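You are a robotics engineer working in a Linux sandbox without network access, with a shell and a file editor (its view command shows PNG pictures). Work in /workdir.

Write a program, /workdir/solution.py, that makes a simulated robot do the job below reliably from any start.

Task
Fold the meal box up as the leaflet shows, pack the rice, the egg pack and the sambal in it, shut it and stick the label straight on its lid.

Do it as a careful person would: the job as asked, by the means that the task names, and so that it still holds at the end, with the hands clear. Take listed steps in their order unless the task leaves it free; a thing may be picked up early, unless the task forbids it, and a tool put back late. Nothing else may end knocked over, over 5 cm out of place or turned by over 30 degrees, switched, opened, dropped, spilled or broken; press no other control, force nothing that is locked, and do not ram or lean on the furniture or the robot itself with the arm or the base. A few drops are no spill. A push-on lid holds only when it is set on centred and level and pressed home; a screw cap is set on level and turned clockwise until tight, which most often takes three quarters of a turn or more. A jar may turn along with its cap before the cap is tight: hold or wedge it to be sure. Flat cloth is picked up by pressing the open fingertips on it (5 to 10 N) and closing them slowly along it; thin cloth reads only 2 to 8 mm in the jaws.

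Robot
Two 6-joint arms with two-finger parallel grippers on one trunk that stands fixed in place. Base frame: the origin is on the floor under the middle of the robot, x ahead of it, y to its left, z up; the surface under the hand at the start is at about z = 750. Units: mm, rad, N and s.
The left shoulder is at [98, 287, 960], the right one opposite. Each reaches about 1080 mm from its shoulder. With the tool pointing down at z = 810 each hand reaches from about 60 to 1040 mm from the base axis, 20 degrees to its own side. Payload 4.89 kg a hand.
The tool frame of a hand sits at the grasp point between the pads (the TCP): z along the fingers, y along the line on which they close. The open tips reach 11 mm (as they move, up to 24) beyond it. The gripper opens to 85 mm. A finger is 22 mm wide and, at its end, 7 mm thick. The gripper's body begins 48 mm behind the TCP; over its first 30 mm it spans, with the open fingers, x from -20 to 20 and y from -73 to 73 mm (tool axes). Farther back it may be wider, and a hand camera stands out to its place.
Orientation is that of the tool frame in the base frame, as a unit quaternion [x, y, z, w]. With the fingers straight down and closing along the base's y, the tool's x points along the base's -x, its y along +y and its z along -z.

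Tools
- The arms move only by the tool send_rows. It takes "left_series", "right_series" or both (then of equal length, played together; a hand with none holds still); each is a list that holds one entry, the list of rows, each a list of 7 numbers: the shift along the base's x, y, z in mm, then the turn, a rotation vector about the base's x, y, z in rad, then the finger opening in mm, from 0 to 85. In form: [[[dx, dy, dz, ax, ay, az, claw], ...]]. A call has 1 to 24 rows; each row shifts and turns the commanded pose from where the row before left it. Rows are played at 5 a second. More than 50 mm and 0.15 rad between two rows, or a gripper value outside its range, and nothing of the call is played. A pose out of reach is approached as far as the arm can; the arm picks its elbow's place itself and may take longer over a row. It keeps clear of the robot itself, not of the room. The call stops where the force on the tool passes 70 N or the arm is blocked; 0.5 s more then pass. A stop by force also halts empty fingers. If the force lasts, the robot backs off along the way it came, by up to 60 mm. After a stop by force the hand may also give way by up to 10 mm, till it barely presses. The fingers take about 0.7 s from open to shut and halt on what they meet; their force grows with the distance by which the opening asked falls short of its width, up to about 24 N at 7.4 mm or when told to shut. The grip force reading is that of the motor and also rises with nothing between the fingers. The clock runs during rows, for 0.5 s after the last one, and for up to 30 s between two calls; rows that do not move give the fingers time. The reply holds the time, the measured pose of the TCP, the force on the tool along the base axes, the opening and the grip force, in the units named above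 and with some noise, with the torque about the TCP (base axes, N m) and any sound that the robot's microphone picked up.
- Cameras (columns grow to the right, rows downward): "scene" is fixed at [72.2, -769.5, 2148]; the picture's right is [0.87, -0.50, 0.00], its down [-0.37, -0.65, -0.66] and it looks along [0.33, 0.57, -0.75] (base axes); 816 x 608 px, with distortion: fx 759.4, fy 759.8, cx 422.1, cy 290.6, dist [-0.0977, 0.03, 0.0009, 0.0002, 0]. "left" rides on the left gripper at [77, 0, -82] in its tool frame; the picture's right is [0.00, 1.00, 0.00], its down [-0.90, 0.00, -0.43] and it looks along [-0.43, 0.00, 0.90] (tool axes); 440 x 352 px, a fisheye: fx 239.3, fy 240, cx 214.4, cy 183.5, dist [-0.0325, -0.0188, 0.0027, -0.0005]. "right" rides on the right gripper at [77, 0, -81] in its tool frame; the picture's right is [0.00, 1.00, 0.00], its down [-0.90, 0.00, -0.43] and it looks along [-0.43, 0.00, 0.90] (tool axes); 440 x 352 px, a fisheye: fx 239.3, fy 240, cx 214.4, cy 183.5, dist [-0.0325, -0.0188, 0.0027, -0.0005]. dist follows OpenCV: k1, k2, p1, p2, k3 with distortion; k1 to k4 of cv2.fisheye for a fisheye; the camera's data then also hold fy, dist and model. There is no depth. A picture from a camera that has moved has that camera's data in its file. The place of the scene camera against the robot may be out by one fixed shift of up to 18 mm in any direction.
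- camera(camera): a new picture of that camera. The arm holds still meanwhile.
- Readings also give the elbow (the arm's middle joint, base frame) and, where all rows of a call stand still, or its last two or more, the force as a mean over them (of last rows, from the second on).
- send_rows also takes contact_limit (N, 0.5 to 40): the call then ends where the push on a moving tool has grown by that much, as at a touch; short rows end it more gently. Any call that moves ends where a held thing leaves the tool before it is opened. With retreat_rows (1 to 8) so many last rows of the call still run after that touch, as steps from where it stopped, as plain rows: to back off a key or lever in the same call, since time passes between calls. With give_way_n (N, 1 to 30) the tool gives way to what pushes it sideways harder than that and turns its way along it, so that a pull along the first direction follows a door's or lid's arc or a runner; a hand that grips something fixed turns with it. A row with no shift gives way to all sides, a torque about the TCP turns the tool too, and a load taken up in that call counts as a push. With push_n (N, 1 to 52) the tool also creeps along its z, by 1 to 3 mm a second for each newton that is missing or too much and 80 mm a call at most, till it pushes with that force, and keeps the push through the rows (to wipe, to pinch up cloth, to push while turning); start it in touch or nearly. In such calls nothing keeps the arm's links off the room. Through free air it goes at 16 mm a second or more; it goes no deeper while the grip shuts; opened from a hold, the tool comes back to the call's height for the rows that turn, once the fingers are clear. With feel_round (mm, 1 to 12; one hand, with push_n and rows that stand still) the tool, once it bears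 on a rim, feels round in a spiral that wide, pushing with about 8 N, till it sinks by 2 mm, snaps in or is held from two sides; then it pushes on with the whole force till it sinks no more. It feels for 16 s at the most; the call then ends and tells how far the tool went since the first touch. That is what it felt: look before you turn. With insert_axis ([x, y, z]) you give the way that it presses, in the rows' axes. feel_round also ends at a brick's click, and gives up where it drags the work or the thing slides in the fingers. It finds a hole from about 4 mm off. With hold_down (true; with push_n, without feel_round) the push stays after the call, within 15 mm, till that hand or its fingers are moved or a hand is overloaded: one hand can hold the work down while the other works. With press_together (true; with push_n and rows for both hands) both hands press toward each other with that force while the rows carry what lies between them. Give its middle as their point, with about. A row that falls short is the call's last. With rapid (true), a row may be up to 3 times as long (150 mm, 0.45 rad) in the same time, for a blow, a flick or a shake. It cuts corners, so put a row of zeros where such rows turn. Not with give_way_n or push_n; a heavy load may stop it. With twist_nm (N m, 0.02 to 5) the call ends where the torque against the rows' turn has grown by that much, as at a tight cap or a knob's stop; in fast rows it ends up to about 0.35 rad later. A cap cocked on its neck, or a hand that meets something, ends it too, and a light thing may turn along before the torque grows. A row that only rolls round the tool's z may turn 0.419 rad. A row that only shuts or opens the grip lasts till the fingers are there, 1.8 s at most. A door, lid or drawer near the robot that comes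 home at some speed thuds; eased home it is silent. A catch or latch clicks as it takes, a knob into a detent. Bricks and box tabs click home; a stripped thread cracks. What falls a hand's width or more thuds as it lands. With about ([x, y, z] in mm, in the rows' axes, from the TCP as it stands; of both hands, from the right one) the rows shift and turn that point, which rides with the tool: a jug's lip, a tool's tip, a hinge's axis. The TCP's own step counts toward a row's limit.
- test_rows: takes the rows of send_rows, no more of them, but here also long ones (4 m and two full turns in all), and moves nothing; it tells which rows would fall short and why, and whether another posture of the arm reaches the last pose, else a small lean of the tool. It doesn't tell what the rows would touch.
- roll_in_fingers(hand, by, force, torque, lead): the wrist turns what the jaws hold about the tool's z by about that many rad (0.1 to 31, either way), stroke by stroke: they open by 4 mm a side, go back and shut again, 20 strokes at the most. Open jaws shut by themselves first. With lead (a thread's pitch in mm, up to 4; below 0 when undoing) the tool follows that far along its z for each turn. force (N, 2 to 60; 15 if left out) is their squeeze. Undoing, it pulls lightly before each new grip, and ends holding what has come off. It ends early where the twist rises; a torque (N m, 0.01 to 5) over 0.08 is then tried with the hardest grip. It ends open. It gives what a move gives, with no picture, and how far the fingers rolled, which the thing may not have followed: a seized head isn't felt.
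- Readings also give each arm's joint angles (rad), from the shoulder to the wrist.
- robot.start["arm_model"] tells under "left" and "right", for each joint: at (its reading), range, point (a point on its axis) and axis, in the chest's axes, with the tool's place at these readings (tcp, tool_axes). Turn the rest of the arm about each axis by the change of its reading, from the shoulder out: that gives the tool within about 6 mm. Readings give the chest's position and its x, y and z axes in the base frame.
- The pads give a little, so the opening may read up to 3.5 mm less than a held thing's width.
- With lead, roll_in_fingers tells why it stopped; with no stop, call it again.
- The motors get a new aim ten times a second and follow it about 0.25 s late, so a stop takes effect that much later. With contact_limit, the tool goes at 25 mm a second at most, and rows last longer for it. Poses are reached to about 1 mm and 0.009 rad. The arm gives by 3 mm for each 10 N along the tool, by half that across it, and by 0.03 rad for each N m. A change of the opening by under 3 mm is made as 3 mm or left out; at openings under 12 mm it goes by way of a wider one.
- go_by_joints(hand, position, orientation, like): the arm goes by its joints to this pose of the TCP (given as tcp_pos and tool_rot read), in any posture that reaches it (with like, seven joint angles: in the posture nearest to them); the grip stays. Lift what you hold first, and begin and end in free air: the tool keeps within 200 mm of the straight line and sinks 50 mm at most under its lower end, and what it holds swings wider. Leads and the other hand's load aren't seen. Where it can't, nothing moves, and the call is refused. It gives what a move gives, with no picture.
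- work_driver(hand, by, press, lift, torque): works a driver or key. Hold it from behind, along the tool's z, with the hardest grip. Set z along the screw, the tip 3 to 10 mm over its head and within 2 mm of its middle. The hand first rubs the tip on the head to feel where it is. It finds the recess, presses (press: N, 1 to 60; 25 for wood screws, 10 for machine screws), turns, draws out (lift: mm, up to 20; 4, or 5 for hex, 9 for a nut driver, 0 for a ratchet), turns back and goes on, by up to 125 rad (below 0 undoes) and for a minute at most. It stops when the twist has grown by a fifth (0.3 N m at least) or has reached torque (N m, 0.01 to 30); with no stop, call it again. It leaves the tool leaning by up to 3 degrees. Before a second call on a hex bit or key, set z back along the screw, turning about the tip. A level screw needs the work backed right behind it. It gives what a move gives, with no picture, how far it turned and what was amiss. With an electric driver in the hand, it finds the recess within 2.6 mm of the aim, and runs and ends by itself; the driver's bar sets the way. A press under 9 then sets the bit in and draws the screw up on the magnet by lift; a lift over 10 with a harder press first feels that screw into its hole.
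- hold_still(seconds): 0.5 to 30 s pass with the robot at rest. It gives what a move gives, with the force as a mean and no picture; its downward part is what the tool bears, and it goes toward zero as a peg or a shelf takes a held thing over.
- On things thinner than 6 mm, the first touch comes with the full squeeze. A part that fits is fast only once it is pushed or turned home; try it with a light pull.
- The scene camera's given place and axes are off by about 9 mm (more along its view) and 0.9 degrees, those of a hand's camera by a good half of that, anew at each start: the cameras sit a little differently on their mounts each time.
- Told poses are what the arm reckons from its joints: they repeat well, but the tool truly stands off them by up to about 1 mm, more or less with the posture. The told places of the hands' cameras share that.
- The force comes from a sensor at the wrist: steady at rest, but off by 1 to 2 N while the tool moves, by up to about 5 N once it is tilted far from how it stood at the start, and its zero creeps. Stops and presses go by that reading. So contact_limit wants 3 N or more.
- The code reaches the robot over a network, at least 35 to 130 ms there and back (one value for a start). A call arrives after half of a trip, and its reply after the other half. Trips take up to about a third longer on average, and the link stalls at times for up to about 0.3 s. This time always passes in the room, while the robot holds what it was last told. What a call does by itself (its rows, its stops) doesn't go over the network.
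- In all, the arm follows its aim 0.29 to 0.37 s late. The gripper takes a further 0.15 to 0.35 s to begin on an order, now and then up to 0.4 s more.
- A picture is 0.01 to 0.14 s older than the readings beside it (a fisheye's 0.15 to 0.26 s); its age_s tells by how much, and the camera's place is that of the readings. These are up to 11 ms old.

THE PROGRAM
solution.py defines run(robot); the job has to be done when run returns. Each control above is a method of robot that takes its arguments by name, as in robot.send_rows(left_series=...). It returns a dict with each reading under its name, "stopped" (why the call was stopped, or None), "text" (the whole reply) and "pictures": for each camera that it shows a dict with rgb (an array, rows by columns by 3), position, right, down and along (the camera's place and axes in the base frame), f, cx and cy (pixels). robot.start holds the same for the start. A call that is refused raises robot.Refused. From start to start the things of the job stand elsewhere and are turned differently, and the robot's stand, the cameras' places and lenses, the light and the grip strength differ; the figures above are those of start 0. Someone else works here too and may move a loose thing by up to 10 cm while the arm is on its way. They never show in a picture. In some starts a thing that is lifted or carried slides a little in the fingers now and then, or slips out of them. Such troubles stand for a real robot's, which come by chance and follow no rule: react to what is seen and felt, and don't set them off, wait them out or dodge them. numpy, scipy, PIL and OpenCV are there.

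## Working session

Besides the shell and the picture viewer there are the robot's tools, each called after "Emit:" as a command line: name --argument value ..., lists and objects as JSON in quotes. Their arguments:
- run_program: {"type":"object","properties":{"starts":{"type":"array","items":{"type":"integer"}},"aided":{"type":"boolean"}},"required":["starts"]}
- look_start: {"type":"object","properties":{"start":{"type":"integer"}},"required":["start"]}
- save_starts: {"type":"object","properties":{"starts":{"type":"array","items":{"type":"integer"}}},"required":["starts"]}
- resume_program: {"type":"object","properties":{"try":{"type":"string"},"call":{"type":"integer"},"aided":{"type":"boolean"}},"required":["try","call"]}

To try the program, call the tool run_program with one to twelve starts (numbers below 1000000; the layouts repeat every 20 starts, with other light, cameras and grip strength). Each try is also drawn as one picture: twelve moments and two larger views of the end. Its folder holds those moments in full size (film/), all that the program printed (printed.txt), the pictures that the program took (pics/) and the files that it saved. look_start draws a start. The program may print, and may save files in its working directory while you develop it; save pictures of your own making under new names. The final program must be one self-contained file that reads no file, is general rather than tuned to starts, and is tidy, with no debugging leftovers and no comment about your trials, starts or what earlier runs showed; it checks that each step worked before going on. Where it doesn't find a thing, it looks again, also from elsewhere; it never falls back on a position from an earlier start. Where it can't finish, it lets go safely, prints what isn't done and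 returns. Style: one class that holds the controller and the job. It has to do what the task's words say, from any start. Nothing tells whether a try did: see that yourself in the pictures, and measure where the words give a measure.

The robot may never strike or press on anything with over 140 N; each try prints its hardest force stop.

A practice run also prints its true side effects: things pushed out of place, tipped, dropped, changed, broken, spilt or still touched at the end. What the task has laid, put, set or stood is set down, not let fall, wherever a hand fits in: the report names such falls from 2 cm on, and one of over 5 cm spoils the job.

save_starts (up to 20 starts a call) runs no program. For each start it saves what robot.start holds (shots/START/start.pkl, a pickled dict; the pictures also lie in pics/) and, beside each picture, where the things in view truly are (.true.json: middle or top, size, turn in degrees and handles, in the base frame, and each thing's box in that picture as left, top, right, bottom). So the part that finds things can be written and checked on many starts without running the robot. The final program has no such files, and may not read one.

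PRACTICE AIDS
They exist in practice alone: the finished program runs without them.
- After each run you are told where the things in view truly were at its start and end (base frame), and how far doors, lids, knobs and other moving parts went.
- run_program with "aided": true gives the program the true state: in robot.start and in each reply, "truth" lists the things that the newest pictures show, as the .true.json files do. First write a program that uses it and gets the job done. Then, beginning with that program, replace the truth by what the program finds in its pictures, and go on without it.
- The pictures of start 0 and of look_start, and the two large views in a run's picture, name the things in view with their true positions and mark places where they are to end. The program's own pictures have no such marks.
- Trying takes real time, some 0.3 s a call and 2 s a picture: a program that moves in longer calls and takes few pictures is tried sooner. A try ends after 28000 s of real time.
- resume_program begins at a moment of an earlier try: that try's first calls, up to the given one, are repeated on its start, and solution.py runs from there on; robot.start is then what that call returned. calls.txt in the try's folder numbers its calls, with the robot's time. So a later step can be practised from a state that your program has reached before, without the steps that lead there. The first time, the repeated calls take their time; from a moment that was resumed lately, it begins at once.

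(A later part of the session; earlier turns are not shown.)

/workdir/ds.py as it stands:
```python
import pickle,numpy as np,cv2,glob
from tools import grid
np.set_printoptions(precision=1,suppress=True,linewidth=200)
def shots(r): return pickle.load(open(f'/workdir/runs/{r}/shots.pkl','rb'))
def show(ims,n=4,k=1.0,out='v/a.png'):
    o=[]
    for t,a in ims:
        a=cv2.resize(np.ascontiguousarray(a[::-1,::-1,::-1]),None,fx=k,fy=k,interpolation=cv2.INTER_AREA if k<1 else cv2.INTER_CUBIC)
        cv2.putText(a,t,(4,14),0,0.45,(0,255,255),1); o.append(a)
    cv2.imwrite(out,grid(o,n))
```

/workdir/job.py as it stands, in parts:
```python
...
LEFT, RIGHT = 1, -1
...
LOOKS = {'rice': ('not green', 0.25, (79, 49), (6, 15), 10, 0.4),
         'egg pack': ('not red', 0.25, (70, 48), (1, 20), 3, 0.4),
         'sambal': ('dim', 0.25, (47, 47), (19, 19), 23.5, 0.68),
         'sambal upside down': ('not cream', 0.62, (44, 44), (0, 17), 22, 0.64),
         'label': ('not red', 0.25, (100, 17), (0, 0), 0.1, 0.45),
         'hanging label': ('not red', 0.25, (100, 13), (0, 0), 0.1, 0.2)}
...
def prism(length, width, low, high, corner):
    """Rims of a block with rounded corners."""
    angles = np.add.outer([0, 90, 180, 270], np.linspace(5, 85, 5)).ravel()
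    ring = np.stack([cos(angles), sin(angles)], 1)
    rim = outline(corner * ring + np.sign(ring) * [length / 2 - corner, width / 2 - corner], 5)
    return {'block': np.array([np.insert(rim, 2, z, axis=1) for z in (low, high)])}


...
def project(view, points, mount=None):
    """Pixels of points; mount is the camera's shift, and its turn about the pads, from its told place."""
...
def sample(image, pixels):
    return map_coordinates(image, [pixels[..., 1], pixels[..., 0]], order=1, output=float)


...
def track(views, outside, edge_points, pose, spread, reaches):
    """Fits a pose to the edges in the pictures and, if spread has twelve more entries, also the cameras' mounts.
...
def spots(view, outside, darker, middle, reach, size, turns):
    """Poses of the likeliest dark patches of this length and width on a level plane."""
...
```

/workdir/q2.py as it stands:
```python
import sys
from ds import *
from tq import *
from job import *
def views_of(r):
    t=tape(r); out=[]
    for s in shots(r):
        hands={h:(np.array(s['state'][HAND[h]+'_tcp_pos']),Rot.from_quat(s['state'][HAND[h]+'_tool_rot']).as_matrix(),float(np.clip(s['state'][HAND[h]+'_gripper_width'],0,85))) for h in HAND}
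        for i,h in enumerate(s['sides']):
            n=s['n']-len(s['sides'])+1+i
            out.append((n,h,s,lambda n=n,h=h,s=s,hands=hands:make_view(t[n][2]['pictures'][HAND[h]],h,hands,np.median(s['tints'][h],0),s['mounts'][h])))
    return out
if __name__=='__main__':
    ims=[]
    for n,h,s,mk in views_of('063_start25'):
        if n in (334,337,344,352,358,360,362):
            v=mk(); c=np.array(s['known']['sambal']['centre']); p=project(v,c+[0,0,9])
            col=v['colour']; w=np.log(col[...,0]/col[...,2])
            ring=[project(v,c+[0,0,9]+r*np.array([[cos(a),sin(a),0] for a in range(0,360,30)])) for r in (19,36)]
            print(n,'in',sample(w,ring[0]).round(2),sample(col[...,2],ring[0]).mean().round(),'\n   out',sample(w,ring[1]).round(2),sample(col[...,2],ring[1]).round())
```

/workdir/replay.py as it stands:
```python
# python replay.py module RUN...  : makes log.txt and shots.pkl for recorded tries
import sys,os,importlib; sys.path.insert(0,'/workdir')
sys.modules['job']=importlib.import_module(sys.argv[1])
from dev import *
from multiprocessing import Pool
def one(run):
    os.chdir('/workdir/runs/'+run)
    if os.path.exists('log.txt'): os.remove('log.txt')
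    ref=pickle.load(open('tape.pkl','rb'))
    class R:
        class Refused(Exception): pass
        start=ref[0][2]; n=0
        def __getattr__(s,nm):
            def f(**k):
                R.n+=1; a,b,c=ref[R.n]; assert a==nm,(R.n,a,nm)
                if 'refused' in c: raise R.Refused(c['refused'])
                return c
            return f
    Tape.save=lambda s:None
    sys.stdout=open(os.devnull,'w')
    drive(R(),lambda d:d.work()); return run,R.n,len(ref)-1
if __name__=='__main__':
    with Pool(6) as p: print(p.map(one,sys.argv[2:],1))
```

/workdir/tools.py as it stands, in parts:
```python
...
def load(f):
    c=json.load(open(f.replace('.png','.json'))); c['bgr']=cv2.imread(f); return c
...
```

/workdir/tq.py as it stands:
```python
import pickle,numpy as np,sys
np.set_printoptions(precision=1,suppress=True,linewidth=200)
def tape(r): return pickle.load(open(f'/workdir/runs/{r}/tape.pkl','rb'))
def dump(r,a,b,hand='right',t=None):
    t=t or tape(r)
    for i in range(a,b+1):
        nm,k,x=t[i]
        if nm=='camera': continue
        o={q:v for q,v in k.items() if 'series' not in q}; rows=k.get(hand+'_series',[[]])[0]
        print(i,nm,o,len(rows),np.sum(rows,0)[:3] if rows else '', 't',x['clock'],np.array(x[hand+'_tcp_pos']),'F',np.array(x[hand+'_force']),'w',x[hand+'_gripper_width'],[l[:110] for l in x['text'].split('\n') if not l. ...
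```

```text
truly, at the start (base frame, mm): meal box middle [404.0, 126.0, 751.0], turned -97.0 degrees; rice middle [576.0, 403.0, 768.0], turned -91.0 degrees; meal box inside top [408.0, 126.0, 753.0], turned -97.0 degrees; egg pack middle [661.0, 401.0, 768.0], turned -91.0 degrees; sambal middle [741.0, 399.0, 767.0], turned -91.0 degrees; label middle [600.0, -230.0, 825.0], turned -116.0 degrees; meal box right lid wing middle [582.0, -10.0, 751.0], turned to 0.0 degrees (shut 90.0, open 0.0); meal box right back ear middle [485.0, -6.0, 751.0], turned to 0.0 degrees (shut 90.0, open 0.0); meal box lid middle [595.0, 104.0, 751.0], turned to -0.0 degrees (shut 90.0, open 0.0); meal box back wall middle [500.0, 115.0, 751.0], turned to -0.0 degrees (shut 90.0, open 0.0); meal box tuck flap middle [686.0, 94.0, 751.0], turned to -0.0 degrees (shut 90.0, open 0.0); meal box left inner wall middle [428.0, 339.0, 751.0], turned to 0.0 degrees (shut 90.0, open 0.0); meal board middle [666.0, 401.0, 765.0], turned -91.0 degrees; meal box right outer wall middle [388.0, -8.0, 751.0], turned to -0.0 degrees (shut 90.0, open 0.0); meal box right wall top middle [384.0, -48.0, 751.0], turned to 0.0 degrees (shut 90.0, open 0.0); meal box right inner wall middle [379.0, -87.0, 751.0], turned to 0.0 degrees (shut 90.0, open 0.0)
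truly, at the end (base frame, mm): meal box middle [516.0, 40.0, 751.0], turned -95.0 degrees; rice middle [603.0, 417.0, 768.0], turned -91.0 degrees; meal box inside top [520.0, 40.0, 753.0], turned -95.0 degrees; egg pack middle [662.0, 401.0, 768.0], turned -91.0 degrees; sambal middle [741.0, 399.0, 767.0], turned -91.0 degrees; label middle [600.0, -230.0, 825.0], turned -116.0 degrees; meal box left lid wing middle [586.0, 148.0, 883.0], turned to 0.1 degrees (shut 90.0, open 0.0); meal box right lid wing middle [564.0, -79.0, 883.0], turned to 0.8 degrees (shut 90.0, open 0.0); meal box left wall top middle [525.0, 135.0, 824.0], turned to 92.5 degrees (shut 90.0, open 0.0); meal box right wall top middle [507.0, -55.0, 824.0], turned to 91.4 degrees (shut 90.0, open 0.0); meal box left outer wall middle [526.0, 138.0, 788.0], turned to 89.6 degrees (shut 90.0, open 0.0); meal box right outer wall middle [507.0, -58.0, 788.0], turned to 89.6 degrees (shut 90.0, open 0.0); meal box tuck flap middle [571.0, 35.0, 975.0], turned to 0.5 degrees (shut 90.0, open 0.0); meal box left inner wall middle [525.0, 131.0, 788.0], turned to 87.0 degrees (shut 90.0, open 0.0); meal box right inner wall middle [508.0, -51.0, 788.0], turned to 88.1 degrees (shut 90.0, open 0.0); label feeder middle [634.0, -246.0, 787.0], turned -116.0 degrees
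truly, parts that move: meal box right lid wing turns from 90 (shut) to 0 (open) degrees: 0 at the start, 0 to 10 on the way, 0.8 at the end; meal box right back ear turns from 90 (shut) to 0 (open) degrees: 0 at the start, -39.5 to 150.4 on the way, 89.5 at the end; meal box lid turns from 90 (shut) to 0 (open) degrees: -0 at the start, -0 to 16.9 on the way, 3.3 at the end; meal box back wall turns from 90 (shut) to 0 (open) degrees: -0 at the start, -0 to 151.6 on the way, 89.3 at the end; meal box tuck flap turns from 90 (shut) to 0 (open) degrees: -0 at the start, -0.6 to 1.4 on the way, 0.5 at the end; meal box left inner wall turns from 90 (shut) to 0 (open) degrees: 0 at the start, 0 to 135.7 on the way, 87 at the end; meal box right outer wall turns from 90 (shut) to 0 (open) degrees: -0 at the start, -0 to 90.4 on the way, 89.6 at the end; meal box right wall top turns from 90 (shut) to 0 (open) degrees: 0 at the start, -0.6 to 92.2 on the way, 91.4 at the end
Trouble (pack the rice): the rice has been moved
Trouble (pack the rice): a finger meets something beside the rice
Trouble (pack the rice): a finger meets something beside the rice
Trouble (pack the rice): a finger meets something beside the rice
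Not done: pack the rice; pack the egg pack; pack the sambal; fold the left wing; fold the right wing; fold the tuck flap; shut the lid; stick the label on.

start 415: the program ran to its end; ended at 696 s after 432 calls; force stops 0; side effects: none; picture: runs/073_start415/film.png
truly, at the start (base frame, mm): meal box middle [546.0, 10.0, 751.0], turned -82.0 degrees; rice middle [755.0, 400.0, 768.0], turned 80.0 degrees; meal box inside top [550.0, 10.0, 753.0], turned -82.0 degrees; egg pack middle [671.0, 415.0, 768.0], turned 80.0 degrees; sambal middle [593.0, 429.0, 767.0], turned 80.0 degrees; label middle [631.0, -329.0, 825.0], turned -74.0 degrees; meal box right outer wall middle [564.0, -124.0, 751.0], turned to -0.0 degrees (shut 90.0, open 0.0); meal box right back ear middle [657.0, -98.0, 751.0], turned to 0.0 degrees (shut 90.0, open 0.0); meal box back wall middle [642.0, 23.0, 751.0], turned to -0.0 degrees (shut 90.0, open 0.0); meal box right wall top middle [570.0, -164.0, 751.0], turned to 0.0 degrees (shut 90.0, open 0.0); meal box right front ear middle [468.0, -124.0, 751.0], turned to -0.0 degrees (shut 90.0, open 0.0); meal box right inner wall middle [575.0, -202.0, 751.0], turned to 0.0 degrees (shut 90.0, open 0.0); meal box front wall middle [450.0, -4.0, 751.0], turned to 0.0 degrees (shut 90.0, open 0.0); meal box right lid wing middle [752.0, -77.0, 751.0], turned to 0.0 degrees (shut 90.0, open 0.0); meal box lid middle [737.0, 36.0, 751.0], turned to -0.0 degrees (shut 90.0, open 0.0); meal box left back ear middle [624.0, 144.0, 751.0], turned to 0.0 degrees (shut 90.0, open 0.0)
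truly, at the end (base frame, mm): meal box middle [533.0, 38.0, 751.0], turned -89.0 degrees; rice middle [551.0, 89.0, 763.0], turned 1.0 degrees; meal box inside top [537.0, 38.0, 753.0], turned -89.0 degrees; egg pack middle [558.0, -11.0, 763.0], turned 2.0 degrees; sambal middle [572.0, 389.0, 767.0], turned 94.0 degrees; label middle [631.0, -329.0, 825.0], turned -74.0 degrees; meal box right lid wing middle [593.0, -76.0, 883.0], turned to -0.0 degrees (shut 90.0, open 0.0); meal box left lid wing middle [588.0, 153.0, 883.0], turned to 0.8 degrees (shut 90.0, open 0.0); meal box right wall top middle [535.0, -58.0, 824.0], turned to 92.3 degrees (shut 90.0, open 0.0); meal box left wall top middle [532.0, 133.0, 824.0], turned to 93.0 degrees (shut 90.0, open 0.0); meal box right outer wall middle [535.0, -61.0, 788.0], turned to 89.6 degrees (shut 90.0, open 0.0); meal box left outer wall middle [532.0, 136.0, 788.0], turned to 89.6 degrees (shut 90.0, open 0.0); meal box tuck flap middle [586.0, 39.0, 975.0], turned to -1.3 degrees (shut 90.0, open 0.0); meal box right inner wall middle [535.0, -54.0, 788.0], turned to 87.2 degrees (shut 90.0, open 0.0); meal box left inner wall middle [532.0, 129.0, 788.0], turned to 86.4 degrees (shut 90.0, open 0.0); label feeder middle [667.0, -319.0, 787.0], turned -74.0 degrees
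truly, parts that move: meal box right outer wall turns from 90 (shut) to 0 (open) degrees: -0 at the start, -0.3 to 90.3 on the way, 89.6 at the end; meal box right back ear turns from 90 (shut) to 0 (open) degrees: 0 at the start, -39 to 150.5 on the way, 89.5 at the end; meal box back wall turns from 90 (shut) to 0 (open) degrees: -0 at the start, -0 to 151.4 on the way, 89.3 at the end; meal box right wall top turns from 90 (shut) to 0 (open) degrees: 0 at the start, -0.6 to 93.1 on the way, 92.3 at the end; meal box right front ear turns from 90 (shut) to 0 (open) degrees: -0 at the start, -29.3 to 152.2 on the way, 89.5 at the end; meal box right inner wall turns from 90 (shut) to 0 (open) degrees: 0 at the start, 0 to 135.9 on the way, 87.2 at the end; meal box front wall turns from 90 (shut) to 0 (open) degrees: 0 at the start, 0 to 149.1 on the way, 89.3 at the end; meal box right lid wing turns from 90 (shut) to 0 (open) degrees: 0 at the start, 0 to 0 on the way, -0 at the end
Trouble (pack the sambal): the sambal is not held well
Trouble (pack the sambal): the sambal has been moved
Trouble (pack the sambal): the sambal has been moved
Trouble (pack the sambal): the sambal has been moved
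Not done: pack the sambal; fold the left wing; fold the right wing; fold the tuck flap; shut the lid; stick the label on.

start 419: the program ran to its end; ended at 766 s after 508 calls; force stops 0; side effects: none; picture: runs/073_start419/film.png
truly, at the start (base frame, mm): meal box middle [464.0, -44.0, 751.0], turned -54.0 degrees; rice middle [730.0, 308.0, 768.0], turned 96.0 degrees; meal box inside top [467.0, -41.0, 753.0], turned -54.0 degrees; egg pack middle [645.0, 298.0, 768.0], turned 96.0 degrees; sambal middle [566.0, 289.0, 767.0], turned 96.0 degrees; label middle [548.0, -435.0, 825.0], turned -88.0 degrees; meal box right inner wall middle [589.0, -218.0, 751.0], turned to 0.0 degrees (shut 90.0, open 0.0); label feeder middle [585.0, -434.0, 787.0], turned -88.0 degrees; meal board middle [640.0, 298.0, 765.0], turned 96.0 degrees; meal box right wall top middle [566.0, -186.0, 751.0], turned to 0.0 degrees (shut 90.0, open 0.0); meal box right outer wall middle [543.0, -154.0, 751.0], turned to -0.0 degrees (shut 90.0, open 0.0); meal box right back ear middle [613.0, -88.0, 751.0], turned to 0.0 degrees (shut 90.0, open 0.0); meal box right front ear middle [457.0, -199.0, 751.0], turned to -0.0 degrees (shut 90.0, open 0.0); meal box right lid wing middle [687.0, -25.0, 751.0], turned to 0.0 degrees (shut 90.0, open 0.0); meal box left lid wing middle [554.0, 161.0, 751.0], turned to 0.0 degrees (shut 90.0, open 0.0); meal box tuck flap middle [695.0, 121.0, 751.0], turned to -0.0 degrees (shut 90.0, open 0.0)
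truly, at the end (base frame, mm): meal box middle [536.0, -14.0, 751.0], turned -90.0 degrees; label middle [536.0, -39.0, 824.0], turned -89.0 degrees; meal box left wall top middle [536.0, 81.0, 824.0], turned to 92.0 degrees (shut 90.0, open 0.0); meal box right wall top middle [536.0, -109.0, 824.0], turned to 93.8 degrees (shut 90.0, open 0.0); meal box left outer wall middle [536.0, 84.0, 788.0], turned to 89.6 degrees (shut 90.0, open 0.0); meal box right outer wall middle [536.0, -113.0, 788.0], turned to 89.6 degrees (shut 90.0, open 0.0); meal box left lid wing middle [537.0, 73.0, 795.0], turned to 89.2 degrees (shut 90.0, open 0.0); meal box right lid wing middle [537.0, -101.0, 795.0], turned to 89.2 degrees (shut 90.0, open 0.0); meal box left inner wall middle [536.0, 77.0, 788.0], turned to 87.4 degrees (shut 90.0, open 0.0); meal box right inner wall middle [536.0, -105.0, 788.0], turned to 85.6 degrees (shut 90.0, open 0.0); meal board middle [641.0, 298.0, 765.0], turned 96.0 degrees; label feeder middle [585.0, -434.0, 787.0], turned -88.0 degrees; meal box lid middle [536.0, -14.0, 822.0], turned to 91.5 degrees (shut 90.0, open 0.0); meal box front wall middle [475.0, -14.0, 788.0], turned to 89.4 degrees (shut 90.0, open 0.0); meal box tuck flap middle [478.0, -14.0, 787.0], turned to 88.1 degrees (shut 90.0, open 0.0); meal box back wall middle [596.0, -14.0, 788.0], turned to 90.8 degrees (shut 90.0, open 0.0)
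truly, parts that move: meal box right inner wall turns from 90 (shut) to 0 (open) degrees: 0 at the start, 0 to 135.4 on the way, 85.6 at the end; meal box right wall top turns from 90 (shut) to 0 (open) degrees: 0 at the start, -0.6 to 94.9 on the way, 93.8 at the end; meal box right outer wall turns from 90 (shut) to 0 (open) degrees: -0 at the start, -0.3 to 90.4 on the way, 89.6 at the end; meal box right back ear turns from 90 (shut) to 0 (open) degrees: 0 at the start, -41.8 to 150.1 on the way, 89.6 at the end; meal box right front ear turns from 90 (shut) to 0 (open) degrees: -0 at the start, -10.9 to 150.7 on the way, 89.5 at the end; meal box right lid wing turns from 90 (shut) to 0 (open) degrees: 0 at the start, 0 to 145.9 on the way, 89.2 at the end; meal box left lid wing turns from 90 (shut) to 0 (open) degrees: 0 at the start, 0 to 150.8 on the way, 89.2 at the end; meal box tuck flap turns from 90 (shut) to 0 (open) degrees: -0 at the start, -5.8 to 119.4 on the way, 88.1 at the end
The label lies 3 mm and 0.3 degrees from its place.
The box is packed, shut and labelled.
```

```bash
cd /workdir; OMP_NUM_THREADS=1 timeout 560 python replay.py job_073 073_start413 073_start415 073_start403 073_start407 073_start404; for r in 413 415; do sed -n '/done lock the right/,$p' runs/073_start$r/log.txt | cut -c1-200; echo; done; grep -h -A2 "^down" runs/073_start40[37]/log.txt | cut -c1-160; python - <<'P'
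import pickle,glob
for d in sorted(glob.glob('/workdir/runs/063_*')):
    s=pickle.load(open(d+'/shots.pkl','rb'))[-1]['known']
    print(d[-2:],[round(s[k]['now']) for k in s if 'wall top' in k or 'inner' in k],end='; ')
P
```

```text
[('073_start413', 382, 382), ('073_start415', 432, 432), ('073_start403', 535, 535), ('073_start407', 521, 521), ('073_start404', 516, 516)]
done lock the right wall #323 t=502 L0.98/2 GRout=92/nan | 
Frice #328 t=511 |l [22.6 368.9 89.2] F[0 0 1] w68 |r [-11.8 -237.6 228.9] F[0 0 -1] w85 | 
Frice #330 t=513 |l [24.3 367.5 49.1] F[0 1 1] w68 | 
aborted the rice has been moved #330 t=513 | 
Frice #342 t=531 L0.99/1 |l [47.1 385.7 89.3] F[0 0 2] w68 |r [-9.4 -241.1 230.2] F[0 0 -1] w85 | 
Frice #344 t=532 |l [48.4 384.9 49.] F[0 0 1] w68 | 
aborted a finger meets something beside the rice #345 t=534 |l [47.7 385.4 31.6] F[0 0 2] w68 | 
Frice #357 t=552 L0.92/2 |l [51.9 384.9 89.] F[0 1 1] w68 | 
Frice #359 t=554 |l [51.7 384.8 48.9] F[0 0 1] w68 | 
aborted a finger meets something beside the rice #360 t=556 |l [52.5 385.6 31.6] F[-1 0 2] w68 | 
Frice #372 t=574 L0.91/0 |l [51.7 385.4 88.9] F[0 0 1] w68 | 
Frice #374 t=576 |l [52. 385. 48.6] F[0 0 1] w68 | 
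aborted a finger meets something beside the rice #375 t=578 |l [52.4 385.5 31.8] F[0 0 1] w68 | 
end #382 t=587 L0.94/1 |l [-10.6 238.4 229.8] F[0 0 1] w85 | 

done lock the right wall #318 t=522 L0.99/1 GRout=95/nan | 
Frice #323 t=531 |l [227.3 359.8 88.5] F[-1 -1 0] w68 |r [-11.8 -239.1 230.4] F[2 -1 1] w85 | 
Frice #325 t=532 |l [225.9 358. 48.8] F[-1 -1 0] w68 | 
at rice #326 t=535 |l [225.8 358.5 19.3] F[0 -1 0] w68 | 
gripped #327 t=537 |l [226.3 360.5 12.9] F[-1 -1 2] w48 | 
placed #332 t=549 L0.70/1 |l [18.6 51.4 18.6] F[-1 -3 3] w48 | 
packed #334 t=554 |l [-40.3 0.2 188.2] F[0 0 -1] w85 | 
done pack the rice #340 t=558 L0.99/1 L0.97/1 | 
Fegg pack #345 t=567 |l [141.7 374.6 88.4] F[-1 -1 -1] w66 |r [-7.9 -240. 230.3] F[2 -1 1] w85 | 
Fegg pack #347 t=573 |l [142.2 376.1 49.5] F[-1 0 1] w66 | 
at egg pack #349 t=580 |l [142.1 371.5 19.2] F[-1 0 -1] w66 | 
gripped #350 t=583 |l [142.5 373.5 13.1] F[-1 -1 2] w48 | 
placed #355 t=595 L0.77/1 |l [22.4 -46.7 23.6] F[-1 0 2] w48 | 
packed #357 t=599 |l [-41.2 0.3 189.9] F[-1 0 0] w85 | 
done pack the egg pack #363 t=604 L1.00/1 L0.99/0 | 
Fsambal #368 t=611 |l [64.2 390.4 88.6] F[-1 0 0] w65 | 
Fsambal #370 t=612 |l [64.7 390.5 48.4] F[-1 0 0] w65 | 
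at sambal #371 t=614 |l [64.6 390.6 18.8] F[-1 0 0] w65 | 
gripped #372 t=616 |l [67.6 389.4 12.] F[-1 0 0] w47 | 
aborted the sambal is not held well #374 t=620 |l [-25.2 229.9 107.9] F[-1 -1 0] w0 | 
Fsambal #389 t=640 L0.98/1 L0.98/2 <samb None> |l [49.4 351.2 88.2] F[-1 0 0] w65 |r [-11.2 -239.5 230.3] F[1 -1 1] w85 | 
Fsambal #391 t=642 <samb None> |l [49.9 350.4 48.2] F[-1 -1 0] w65 | 
aborted the sambal has been moved #391 t=642 | 
Fsambal #406 t=662 L0.97/2 L1.00/1 <samb None> |l [48.2 350.7 87.8] F[-1 -1 0] w65 | 
Fsambal #408 t=664 <samb None> |l [49.2 350. 48.2] F[-1 0 0] w65 | 
aborted the sambal has been moved #408 t=664 | 
Fsambal #423 t=684 L0.98/1 L0.97/2 <samb None> |l [48.7 351.1 88.1] F[-1 -1 0] w65 | 
Fsambal #425 t=685 <samb None> |l [50. 350.4 47.6] F[-1 0 0] w65 | 
aborted the sambal has been moved #425 t=685 | 
end #432 t=696 L0.97/2 |l [-13.6 239.5 230.1] F[-1 0 0] w85 | 

down #289 t=447 |l [0.6 95.3 14.9] F[1 0 8] w9 |r [-33.5 -178.2 153.3] F[0 0 0] w0 | 
 >> #291 ['heard: click, click']
pressed #295 t=458 |l [1.1 95.3 7.8] F[-6 2 41] w10 | 
--
down #329 t=514 |l [-34. 176.6 154.] F[0 0 -1] w0 |r [0.7 -91.7 22.2] F[-3 4 25] w9 | 
 >> #336 ['heard: click, click']
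pressed #337 t=527 |r [1.7 -91.8 9.5] F[-1 1 41] w9 | 
--
down #268 t=418 |l [0.9 94.1 16.3] F[1 -1 13] w10 |r [-32.6 -176.3 154.9] F[0 0 0] w0 | 
 >> #273 ['heard: click, click']
pressed #274 t=428 |l [0.5 94.3 8.1] F[-2 5 41] w10 | 
--
down #321 t=500 |l [-34.1 179.4 154.4] F[0 0 -1] w0 |r [1.2 -95. 17.9] F[2 1 16] w9 | 
 >> #326 ['heard: click, click']
pressed #327 t=510 |r [1.8 -94.8 9.2] F[-2 -2 40] w9 | 
21 [89, 87, 90, 93]; 24 [93, 86, 87, 92]; 25 [93, 86, 87, 93]; 28 [93, 86, 87, 92]; 32 [87, 93, 92, 86]; 34 [93, 86, 87, 92]; 35 [0, 0, 0, 0]; 37 [93, 86, 88, 92]; 42 [92, 87, 87, 92]; 43 [0, 0, 0, 0]; 47 [87, 87, 93, 93]; 58 [92, 88, 91, 89]; 
```

```bash
cd /workdir; python - <<'P'
from ds import *
from tq import *
ims=[]
for r,ns in (('073_start415',(368,370,387,389,391)),('073_start413',(328,330,344))):
    t=tape(r)
    for n in ns:
        nm,kw,x=t[n]; ims.append((f'{n} {kw["camera"]}',x['pictures'][kw['camera']]['rgb']))
show(ims,4)
P
```

```text
Traceback (most recent call last):
  File "<stdin>", line 7, in <module>
KeyError: 'camera'
```

View /workdir/v/a.png

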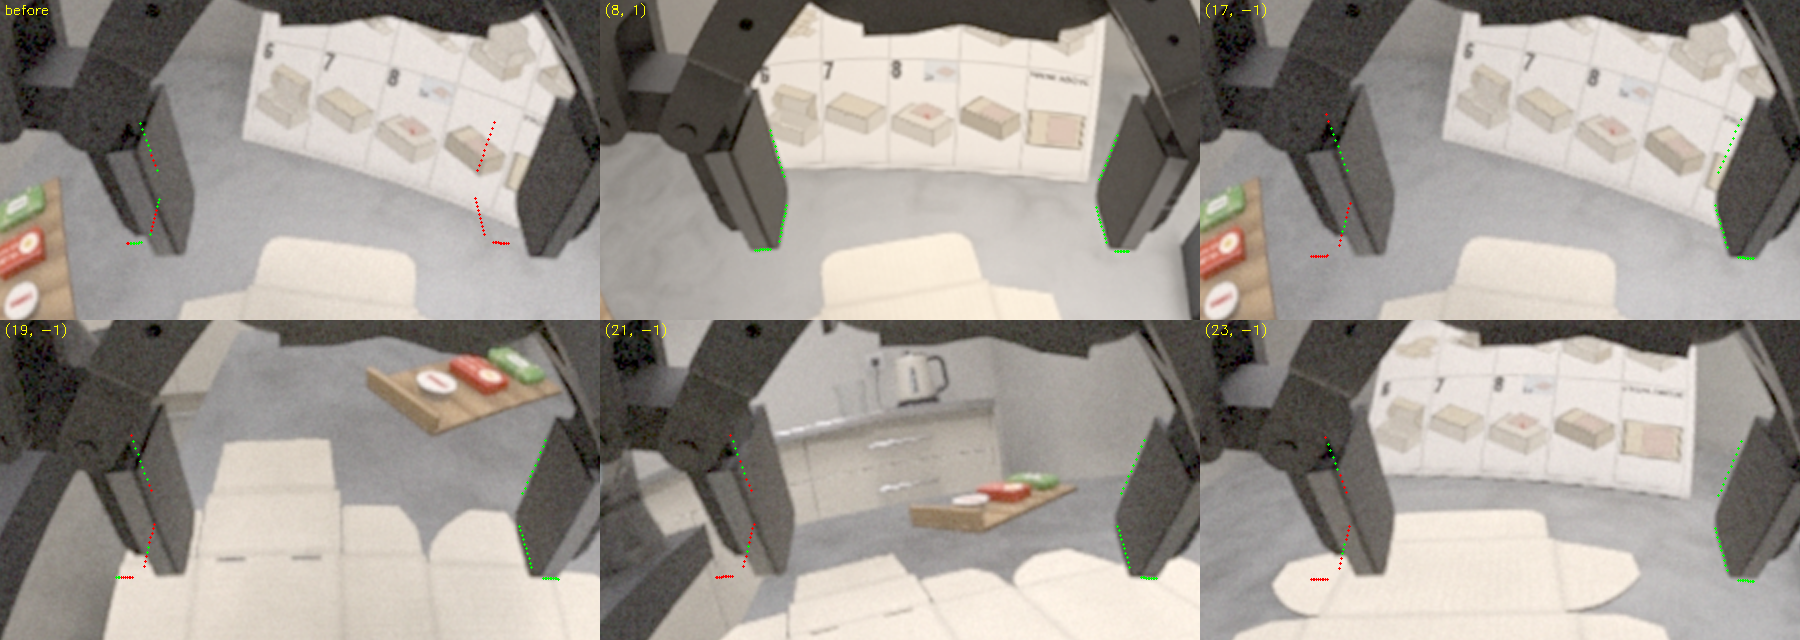

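```bash
cd /workdir; python - <<'P'
from ds import *
from tq import *
ims=[]
for r,ns in (('073_start415',(368,370,385,389,391)),('073_start413',(328,330,344))):
    t=tape(r)
    for n in ns:
        while t[n][0]!='camera': n+=1
        nm,kw,x=t[n]; ims.append((f'{n} {kw["camera"]}',x['pictures'][kw['camera']]['rgb']))
show(ims,4)
P
```

```text
(no output)
```

View /workdir/v/a.png

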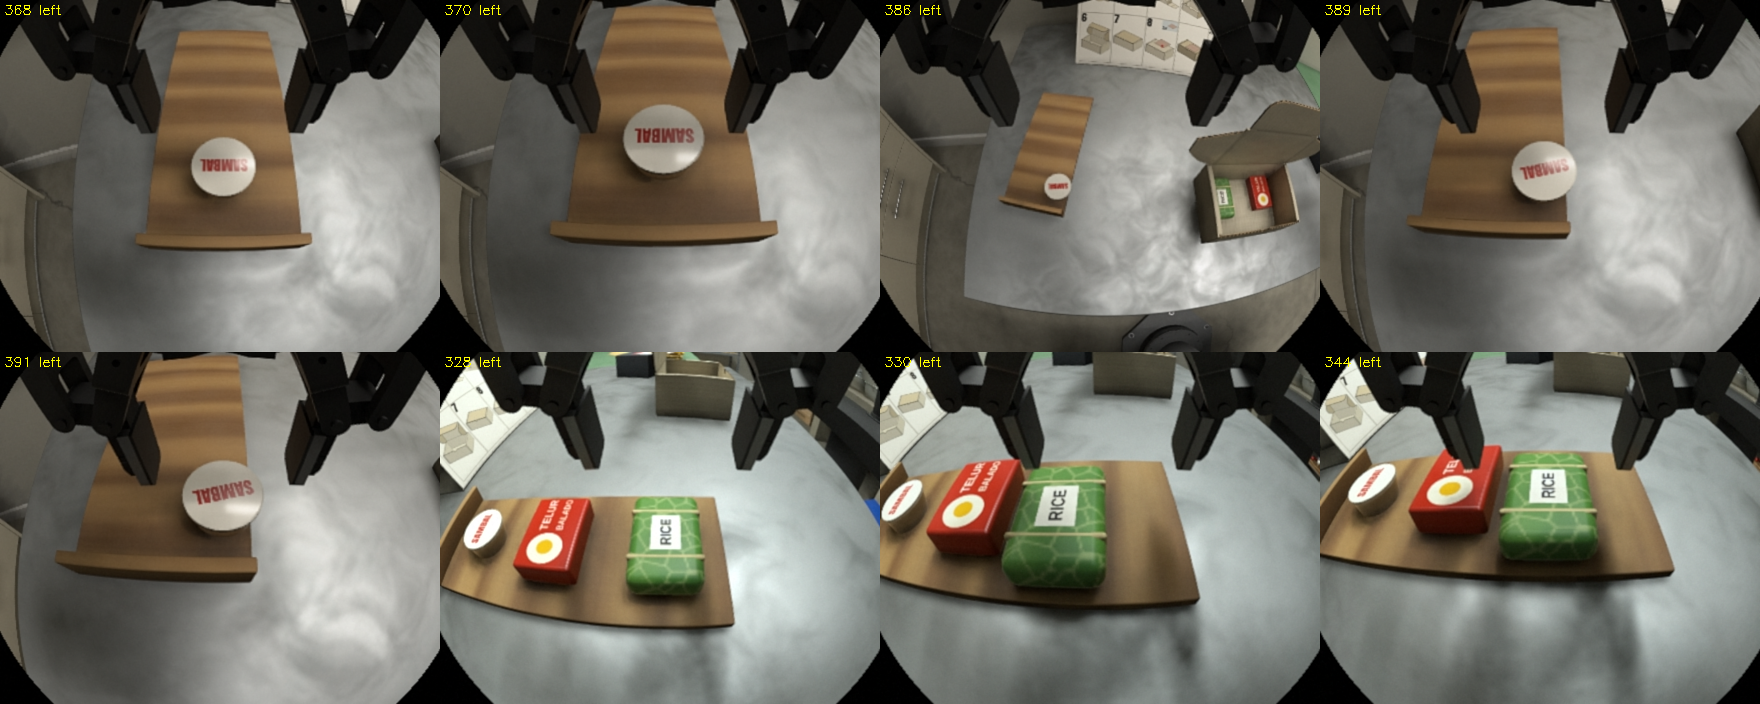

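```bash
cd /workdir; python - <<'P'
from tq import *
np.set_printoptions(precision=2)
t=tape('073_start413')
for i in (341,343,345,346,356,358,360,361,373,375):
    x=t[i][2]; print(i,t[i][0],x['left_tcp_pos'],x['left_force'],x['left_wrist_torque'],x['stopped'])
P
cat > q8.py <<'P'
from q2 import *
ims=[]
for run,ns in (('073_start415',(386,389,391)),('072_start317',(50,435)),('073_start413',(26,328)),('072_start315',(26,))):
    for n,h,s,mk in views_of(run):
        if n in ns:
            v=mk(); red,green,blue=np.log(v['colour']).transpose(2,0,1)
            e=red-2*green+blue
            ims.append((f'{run[-3:]} {n}',v['rgb'])); ims.append(('e',np.repeat(np.uint8(np.clip(e/0.4,0,1)*255)[...,None],3,2)))
show(ims,4,0.9)
P
python q8.py
```

```text
341 send_rows [601.9, 425.0, 855.4] [0.1, 0.1, 1.5] [0.08, 0.02, 0.05] None
343 send_rows [603.3, 424.1, 815.1] [0.3, 0.0, 0.7] [0.05, 0.01, 0.04] None
345 send_rows [602.6, 424.6, 797.7] [0.0, -0.2, 2.3] [0.06, -0.01, 0.02] stopped in row 2 (left hand): the force on the tool changed by as much as was asked; the commanded pose now lies on the row's line, as far along as the tool got
346 send_rows [602.7, 424.6, 797.7] [0.3, -0.1, 1.9] [0.1, -0.02, 0.04] None
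356 send_rows [603.2, 423.3, 855.1] [0.0, 0.6, 1.0] [-0.01, -0.02, 0.08] None
358 send_rows [603.1, 423.2, 815.0] [-0.2, -0.2, 1.1] [0.12, -0.06, 0.05] None
360 send_rows [604.0, 423.9, 797.7] [-0.5, 0.2, 1.7] [0.02, -0.05, 0.05] stopped in row 2 (left hand): the force on the tool changed by as much as was asked; the commanded pose now lies on the row's line, as far along as the tool got
361 send_rows [604.1, 423.9, 797.8] [-0.3, 0.6, 1.9] [0.02, -0.05, 0.06] None
373 send_rows [603.0, 423.3, 814.7] [0.2, 0.0, 1.0] [0.06, 0.01, 0.06] None
375 send_rows [603.4, 423.8, 797.9] [0.0, 0.1, 1.4] [-0.01, -0.01, 0.05] stopped in row 2 (left hand): the force on the tool changed by as much as was asked; the commanded pose now lies on the row's line, as far along as the tool got
```

View /workdir/v/a.png

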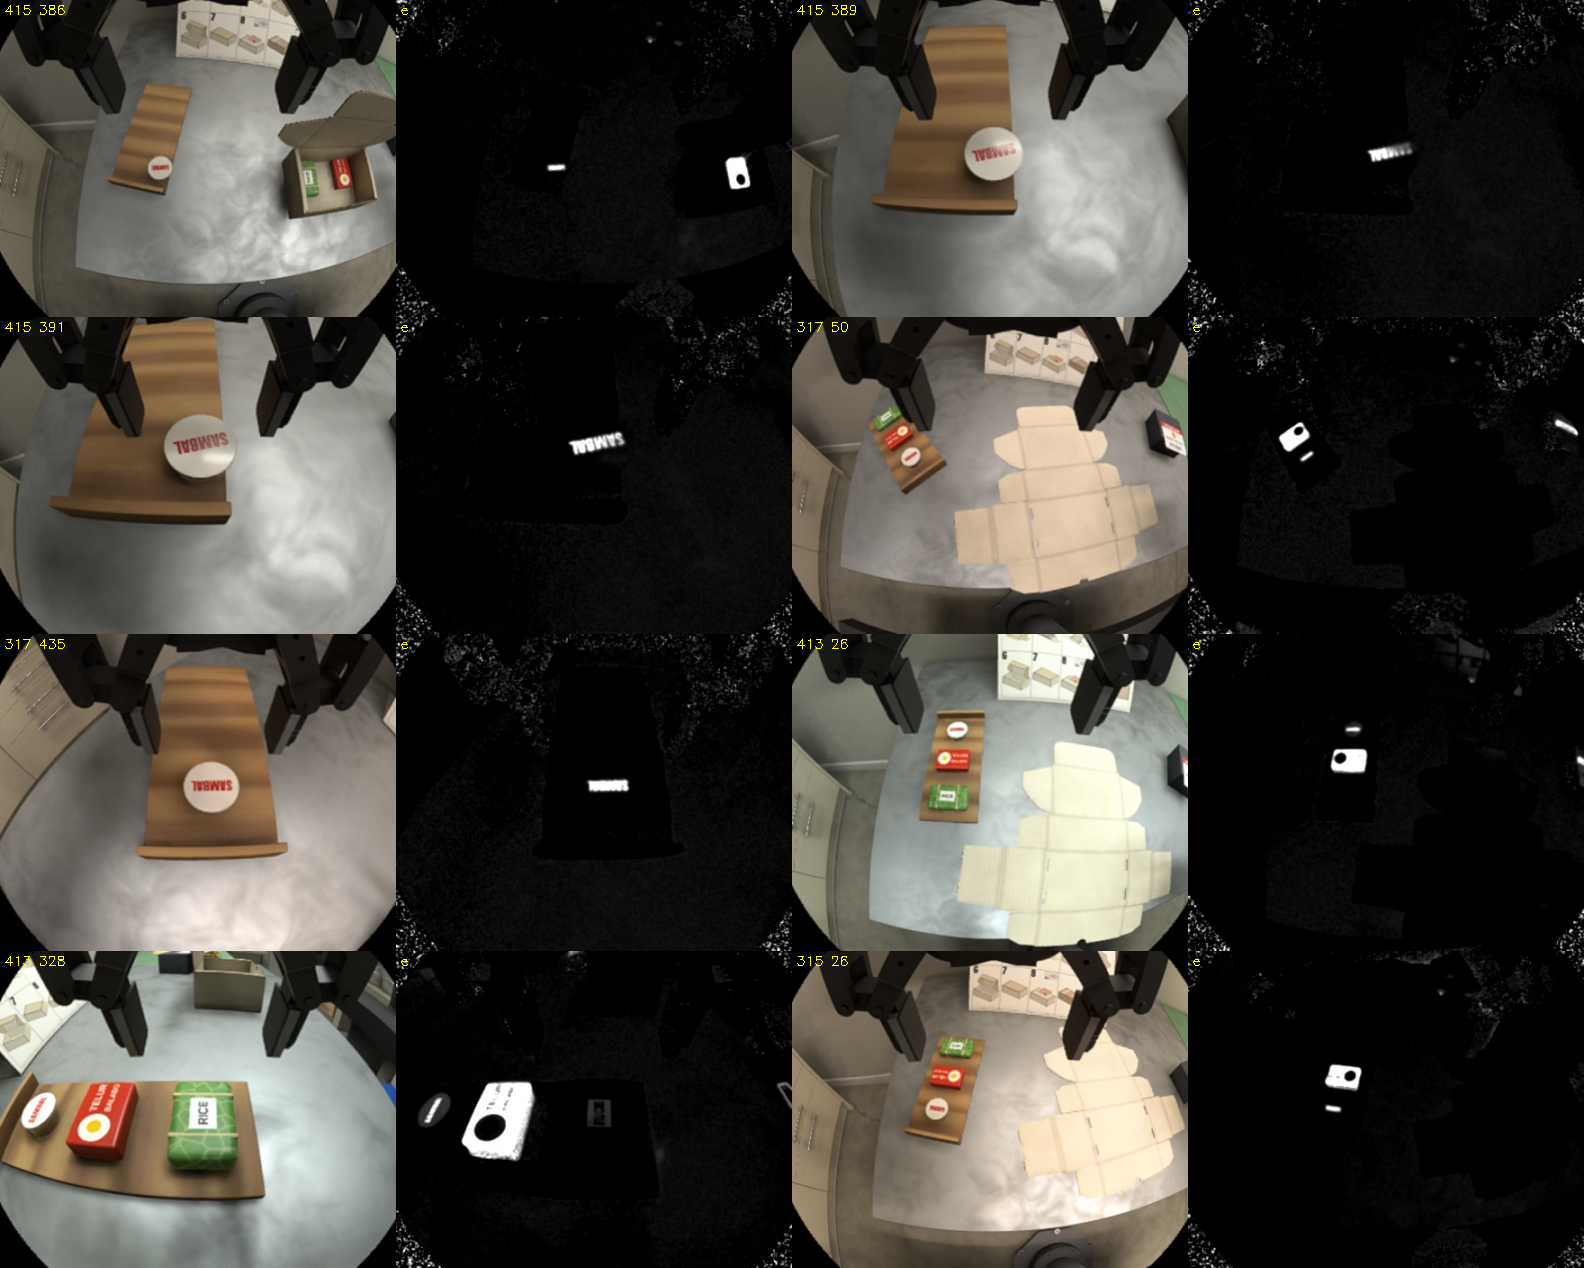

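```bash
cd /workdir; cat > q9.py <<'P'
from q2 import *
import job,sys,glob,os
from multiprocessing import Pool
def one(run):
    out=[]; 
    for k in list(LOOKS):
        if k.startswith('sambal'): LOOKS.pop(k)
    LOOKS['sambal']=('not red',0.25,(36,10),(19,19),0.1,0.0)
    for n,h,s,mk in views_of(run):
        if h!=LEFT or not (n<30 or n>290): continue
        c=np.array(s['known']['sambal']['centre']) if s['known'] else np.array([572,389,767.])
        if not s['known'] and n<380: continue
        if np.hypot(*(c[:2]-s['box'][:2]))<100 and s['shape'].get('left wing'): break
        v=mk(); z=c[2]-9.5+s['box'][2]-750
        if not s['sides']==(LEFT,): continue
        ep=partial(silhouette, prism(36,10,19,19,0.1), ['block']); res=[]
        for p in spots(v,'not red',0.2,np.array([620,280,z+19]),330,(36,10),range(0,180,6)):
            p[2]=z; p,sup,d=track([v],'not red',ep,p,[10,10,0,8],(8,4,3)); e=np.hypot(*(p[:2]-c[:2]))
            res.append((e,sup,d))
        good=[r for r in res if r[0]<15]; bad=[r for r in res if r[0]>=15 and r[1]>0.25 and r[2]<9]
        px=project(v,c); vis=sample(v['free'],px[None])[0]>0.5
        if good: out.append(f"{n}:{good[0][0]:.1f}/{good[0][1]:.2f}/{good[0][2]:.0f}")
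        elif vis: out.append(f"{n}:-")
        out+= [f"BAD{n}:{e:.0f}/{a:.2f}/{b:.0f}" for e,a,b in bad]
    return run[-3:]+' '+' '.join(out)
runs=[os.path.basename(d) for d in sorted(glob.glob('runs/063_*'))]+['073_start415']
with Pool(6) as p: print('\n'.join(p.map(one,runs,1)))
P
OMP_NUM_THREADS=1 timeout 570 python q9.py
```

```text
t21 8:6.0/0.56/16 14:5.8/0.16/16 26:1.6/0.53/13 28:1.1/0.68/13 306:1.4/0.68/13 309:1.2/0.59/9 BAD309:101/0.51/7 311:1.7/0.31/10 BAD311:104/0.53/8 328:0.6/0.70/13 331:0.5/0.62/7 BAD331:85/0.25/7 BAD331:90/0.48/9 333:1.5/0.62/7 BAD333:92/0.42/8 350:1.3/0.70/13 353:1.3/0.50/6 355:1.4/0.51/7
t24 8:- 10:12.3/1.00/11 14:- 26:3.0/0.55/12 28:3.3/0.55/12 321:3.0/0.55/12 324:3.4/0.29/9 BAD324:105/0.45/8 BAD324:66/0.45/8 BAD324:83/0.35/9 326:5.1/0.51/10 BAD326:106/0.52/8 343:2.0/0.30/12 346:3.0/0.57/7 BAD346:65/0.45/7 BAD346:102/0.45/7 BAD346:87/0.50/8 348:3.3/0.60/8 BAD348:65/0.43/7 BAD348:101/0.43/7 BAD348:90/0.50/9 365:3.0/0.55/13 368:1.1/0.51/7 370:1.1/0.51/7
t25 8:4.3/0.75/15 14:- 26:2.8/0.69/10 28:2.7/0.69/10 293:1.1/0.59/8 BAD293:98/0.52/7 295:4.4/0.17/12 BAD295:103/0.53/8 312:2.5/0.69/10 315:1.7/0.78/7 BAD315:84/0.50/8 317:1.3/0.62/8 BAD317:87/0.51/8 BAD317:62/0.41/7 BAD317:97/0.41/7 334:2.5/0.69/10 337:2.8/0.51/7 339:3.2/0.52/7 358:- 360:- 362:- 374:- 376:- 378:- 390:- 392:- 394:-
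t28 8:8.1/0.81/10 10:5.2/1.00/8 26:2.2/0.71/12 28:2.2/0.71/12 309:2.4/0.71/12 312:1.6/0.43/9 314:2.6/0.51/11 BAD314:105/0.53/8 331:1.1/0.72/12 333:2.6/0.57/14 335:0.1/0.68/11 BAD335:106/0.50/8 338:2.9/0.57/7 BAD338:64/0.44/7 BAD338:101/0.44/7 BAD338:91/0.50/8 340:2.8/0.61/8 BAD340:64/0.42/7 BAD340:100/0.42/7 BAD340:92/0.51/8 357:2.6/0.71/12 360:0.6/0.51/7 362:1.3/0.51/7
t32 26:0.5/0.55/9 28:0.3/0.66/9 302:0.2/0.66/9 305:1.1/0.58/8 BAD305:99/0.52/7 307:1.2/0.31/11 BAD307:103/0.53/8 324:0.3/0.66/9 327:0.4/0.62/7 BAD327:85/0.51/8 329:0.8/0.62/8 BAD329:87/0.51/8 BAD329:63/0.41/7 BAD329:99/0.42/7 346:0.4/0.66/9 349:0.7/0.50/7 351:3.0/0.07/14
t34 8:7.9/0.60/15 26:0.8/1.00/15 28:1.6/1.00/15 326:0.9/1.00/15 329:1.2/0.58/9 BAD329:109/0.51/8 331:3.8/0.18/11 BAD331:104/0.53/8 348:0.3/1.00/15 351:0.3/0.77/7 BAD351:85/0.51/8 353:0.6/0.79/7 BAD353:87/0.51/9 370:1.3/1.00/15 373:2.3/0.50/8 375:11.6/0.22/11
t35 8:- 14:12.9/0.60/16 26:1.3/0.67/11 28:1.4/0.81/10
t37 8:3.3/0.78/12 14:- 26:0.3/0.68/10 28:2.5/0.68/13 301:2.2/0.67/10 303:1.9/0.71/12 305:0.8/0.65/9 308:1.6/0.50/9 BAD308:100/0.51/8 310:1.2/0.50/14 BAD310:105/0.53/8 327:2.0/0.67/10 330:2.3/0.57/7 BAD330:91/0.51/8 332:2.3/0.61/8 BAD332:92/0.52/8 349:2.0/0.67/10 352:2.0/0.50/6 354:2.2/0.49/7
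t42 8:8.0/1.00/16 14:- 26:1.7/0.73/13 28:2.5/0.53/14 295:1.5/0.74/13 298:0.3/0.43/9 BAD298:100/0.51/7 BAD298:63/0.44/9 300:3.7/0.04/15 BAD300:103/0.53/7 317:1.9/0.64/13 320:3.0/0.57/7 BAD320:90/0.51/7 BAD320:89/0.48/9 322:0.4/0.40/7 339:1.2/0.53/13 342:2.6/0.50/6 344:2.9/0.50/6
t43 8:12.2/1.00/16 26:1.7/0.52/12 28:2.2/0.52/12
t47 8:12.8/0.55/12 10:8.6/0.56/10 26:3.0/0.56/11 28:3.1/0.56/10 317:2.0/0.67/11 320:3.5/0.29/9 BAD320:100/0.51/8 322:3.3/0.26/11 BAD322:104/0.52/8 339:2.8/0.56/11 342:3.4/0.57/7 344:3.2/0.60/8 BAD344:92/0.51/8 361:2.4/0.66/11 364:1.6/0.50/7 366:1.3/0.49/7
t58 8:8.9/0.61/12 14:6.7/0.62/11 26:3.4/0.53/10 28:3.3/0.67/10 342:3.4/0.53/10 345:2.3/0.44/9 BAD345:101/0.51/8 347:3.3/0.43/10 BAD347:104/0.53/8 364:3.4/0.67/10 367:0.3/0.44/7 BAD367:85/0.51/8 369:2.5/0.75/8 BAD369:92/0.49/8 386:3.7/0.53/10 389:0.8/0.51/6 391:0.5/0.52/7
415 386:1.4/0.50/10 389:1.8/0.16/10 391:2.9/0.53/7 403:0.8/0.84/9 406:1.3/0.16/10 408:2.8/0.53/7 420:1.3/0.50/10 423:1.6/0.16/10 425:3.1/0.53/7
```

```bash
cd /workdir; cat > q9.py <<'P'
from q2 import *
import job,sys,glob,os
from multiprocessing import Pool
def one(run):
    out=[]; worst=0
    for n,h,s,mk in views_of(run):
        if h!=LEFT or not (24<n<30 or n>290): continue
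        c=np.array(s['known']['sambal']['centre']) if s['known'] else np.array([572,389,767.])
        if not s['known'] and n<380: continue
        if np.hypot(*(c[:2]-s['box'][:2]))<100 and s['shape'].get('left wing'): break
        if not s['sides']==(LEFT,) and s['state']['left_tcp_pos'][1]>s['box'][1]+100: continue
        v=mk(); z=c[2]-9.5+s['box'][2]-750
        good=None
        for d in (0.3,0.4,0.5,0.6,0.7,0.8):
            for p in spots(v,'not red',d,np.array([620,280,z+19]),330,(34,10),range(0,180,12)):
                e=np.hypot(*(p[:2]-c[:2]))
                if e<15: good=(e,d)
                else: worst=max(worst,d)
        px=project(v,c); vis=sample(v['free'],px[None])[0]>0.5
        if good: out.append(f"{n}:{good[0]:.0f}/{good[1]:.1f}")
        elif vis: out.append(f"{n}:-")
    return run[-3:]+' '+' '.join(out)+f' WORST {worst}'
runs=[os.path.basename(d) for d in sorted(glob.glob('runs/063_*'))]+['073_start415']
with Pool(6) as p: print('\n'.join(p.map(one,runs,1)))
P
OMP_NUM_THREADS=1 timeout 570 python q9.py
```

```text
t21 26:1/0.7 28:1/0.7 306:1/0.6 309:2/0.8 311:2/0.7 322:1/0.5 328:1/0.7 331:1/0.8 333:4/0.8 344:1/0.6 350:1/0.8 353:1/0.8 355:1/0.8 366:4/0.8 WORST 0.7
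t24 26:2/0.7 28:2/0.7 321:2/0.7 324:2/0.8 326:5/0.7 337:2/0.6 343:2/0.6 346:2/0.8 348:2/0.8 359:2/0.6 365:2/0.7 368:2/0.8 370:4/0.8 381:2/0.8 WORST 0.7
t25 26:3/0.8 28:3/0.8 293:2/0.8 295:4/0.6 306:5/0.7 312:3/0.8 315:2/0.8 317:2/0.8 328:5/0.7 334:3/0.8 337:2/0.8 339:2/0.8 355:- 358:- 360:- 362:- 371:- 374:- 376:- 378:- 387:- 390:- 392:- 394:- WORST 0.6
t28 26:1/0.8 28:1/0.8 309:1/0.7 312:1/0.8 314:1/0.8 325:1/0.7 331:1/0.8 333:1/0.7 335:1/0.8 338:1/0.8 340:1/0.8 351:1/0.7 357:1/0.7 360:1/0.8 362:1/0.8 373:2/0.8 WORST 0.7
t32 26:0/0.8 28:0/0.8 302:0/0.8 305:3/0.8 307:3/0.7 318:0/0.6 324:0/0.8 327:0/0.8 329:0/0.7 340:4/0.6 346:0/0.8 349:0/0.8 351:3/0.4 362:1/0.8 WORST 0.6
t34 26:1/0.8 28:1/0.8 326:1/0.8 329:2/0.8 331:1/0.7 342:- 348:2/0.8 351:1/0.8 353:1/0.8 364:- 370:1/0.8 373:1/0.7 375:1/0.5 386:7/0.7 WORST 0.6
t35 26:2/0.8 28:2/0.8 WORST 0.5
t37 26:1/0.8 28:2/0.7 301:2/0.8 303:2/0.7 305:1/0.8 308:1/0.8 310:2/0.8 321:1/0.7 327:1/0.8 330:1/0.8 332:1/0.8 343:1/0.6 349:2/0.8 352:2/0.8 354:2/0.8 365:1/0.8 WORST 0.7
t42 26:1/0.7 28:1/0.7 295:1/0.7 298:1/0.8 300:4/0.6 317:1/0.6 320:1/0.8 322:1/0.8 339:1/0.7 342:1/0.8 344:1/0.8 355:0/0.8 WORST 0.7
t43 26:1/0.8 28:1/0.7 WORST 0.7
t47 26:1/0.7 28:1/0.7 317:1/0.7 320:2/0.8 322:2/0.7 333:1/0.7 339:1/0.7 342:4/0.8 344:1/0.8 355:1/0.7 361:1/0.7 364:4/0.8 366:1/0.8 377:10/0.3 WORST 0.7
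t58 26:4/0.8 28:4/0.8 342:2/0.8 345:2/0.8 347:4/0.7 358:4/0.8 364:2/0.7 367:1/0.8 369:2/0.8 380:4/0.8 386:4/0.8 389:4/0.8 391:4/0.8 402:- WORST 0.7
415 383:5/0.7 386:1/0.8 389:5/0.6 391:1/0.8 400:3/0.7 403:1/0.8 406:5/0.6 408:1/0.8 417:5/0.7 420:1/0.8 423:5/0.6 425:1/0.8 WORST 0.6
```

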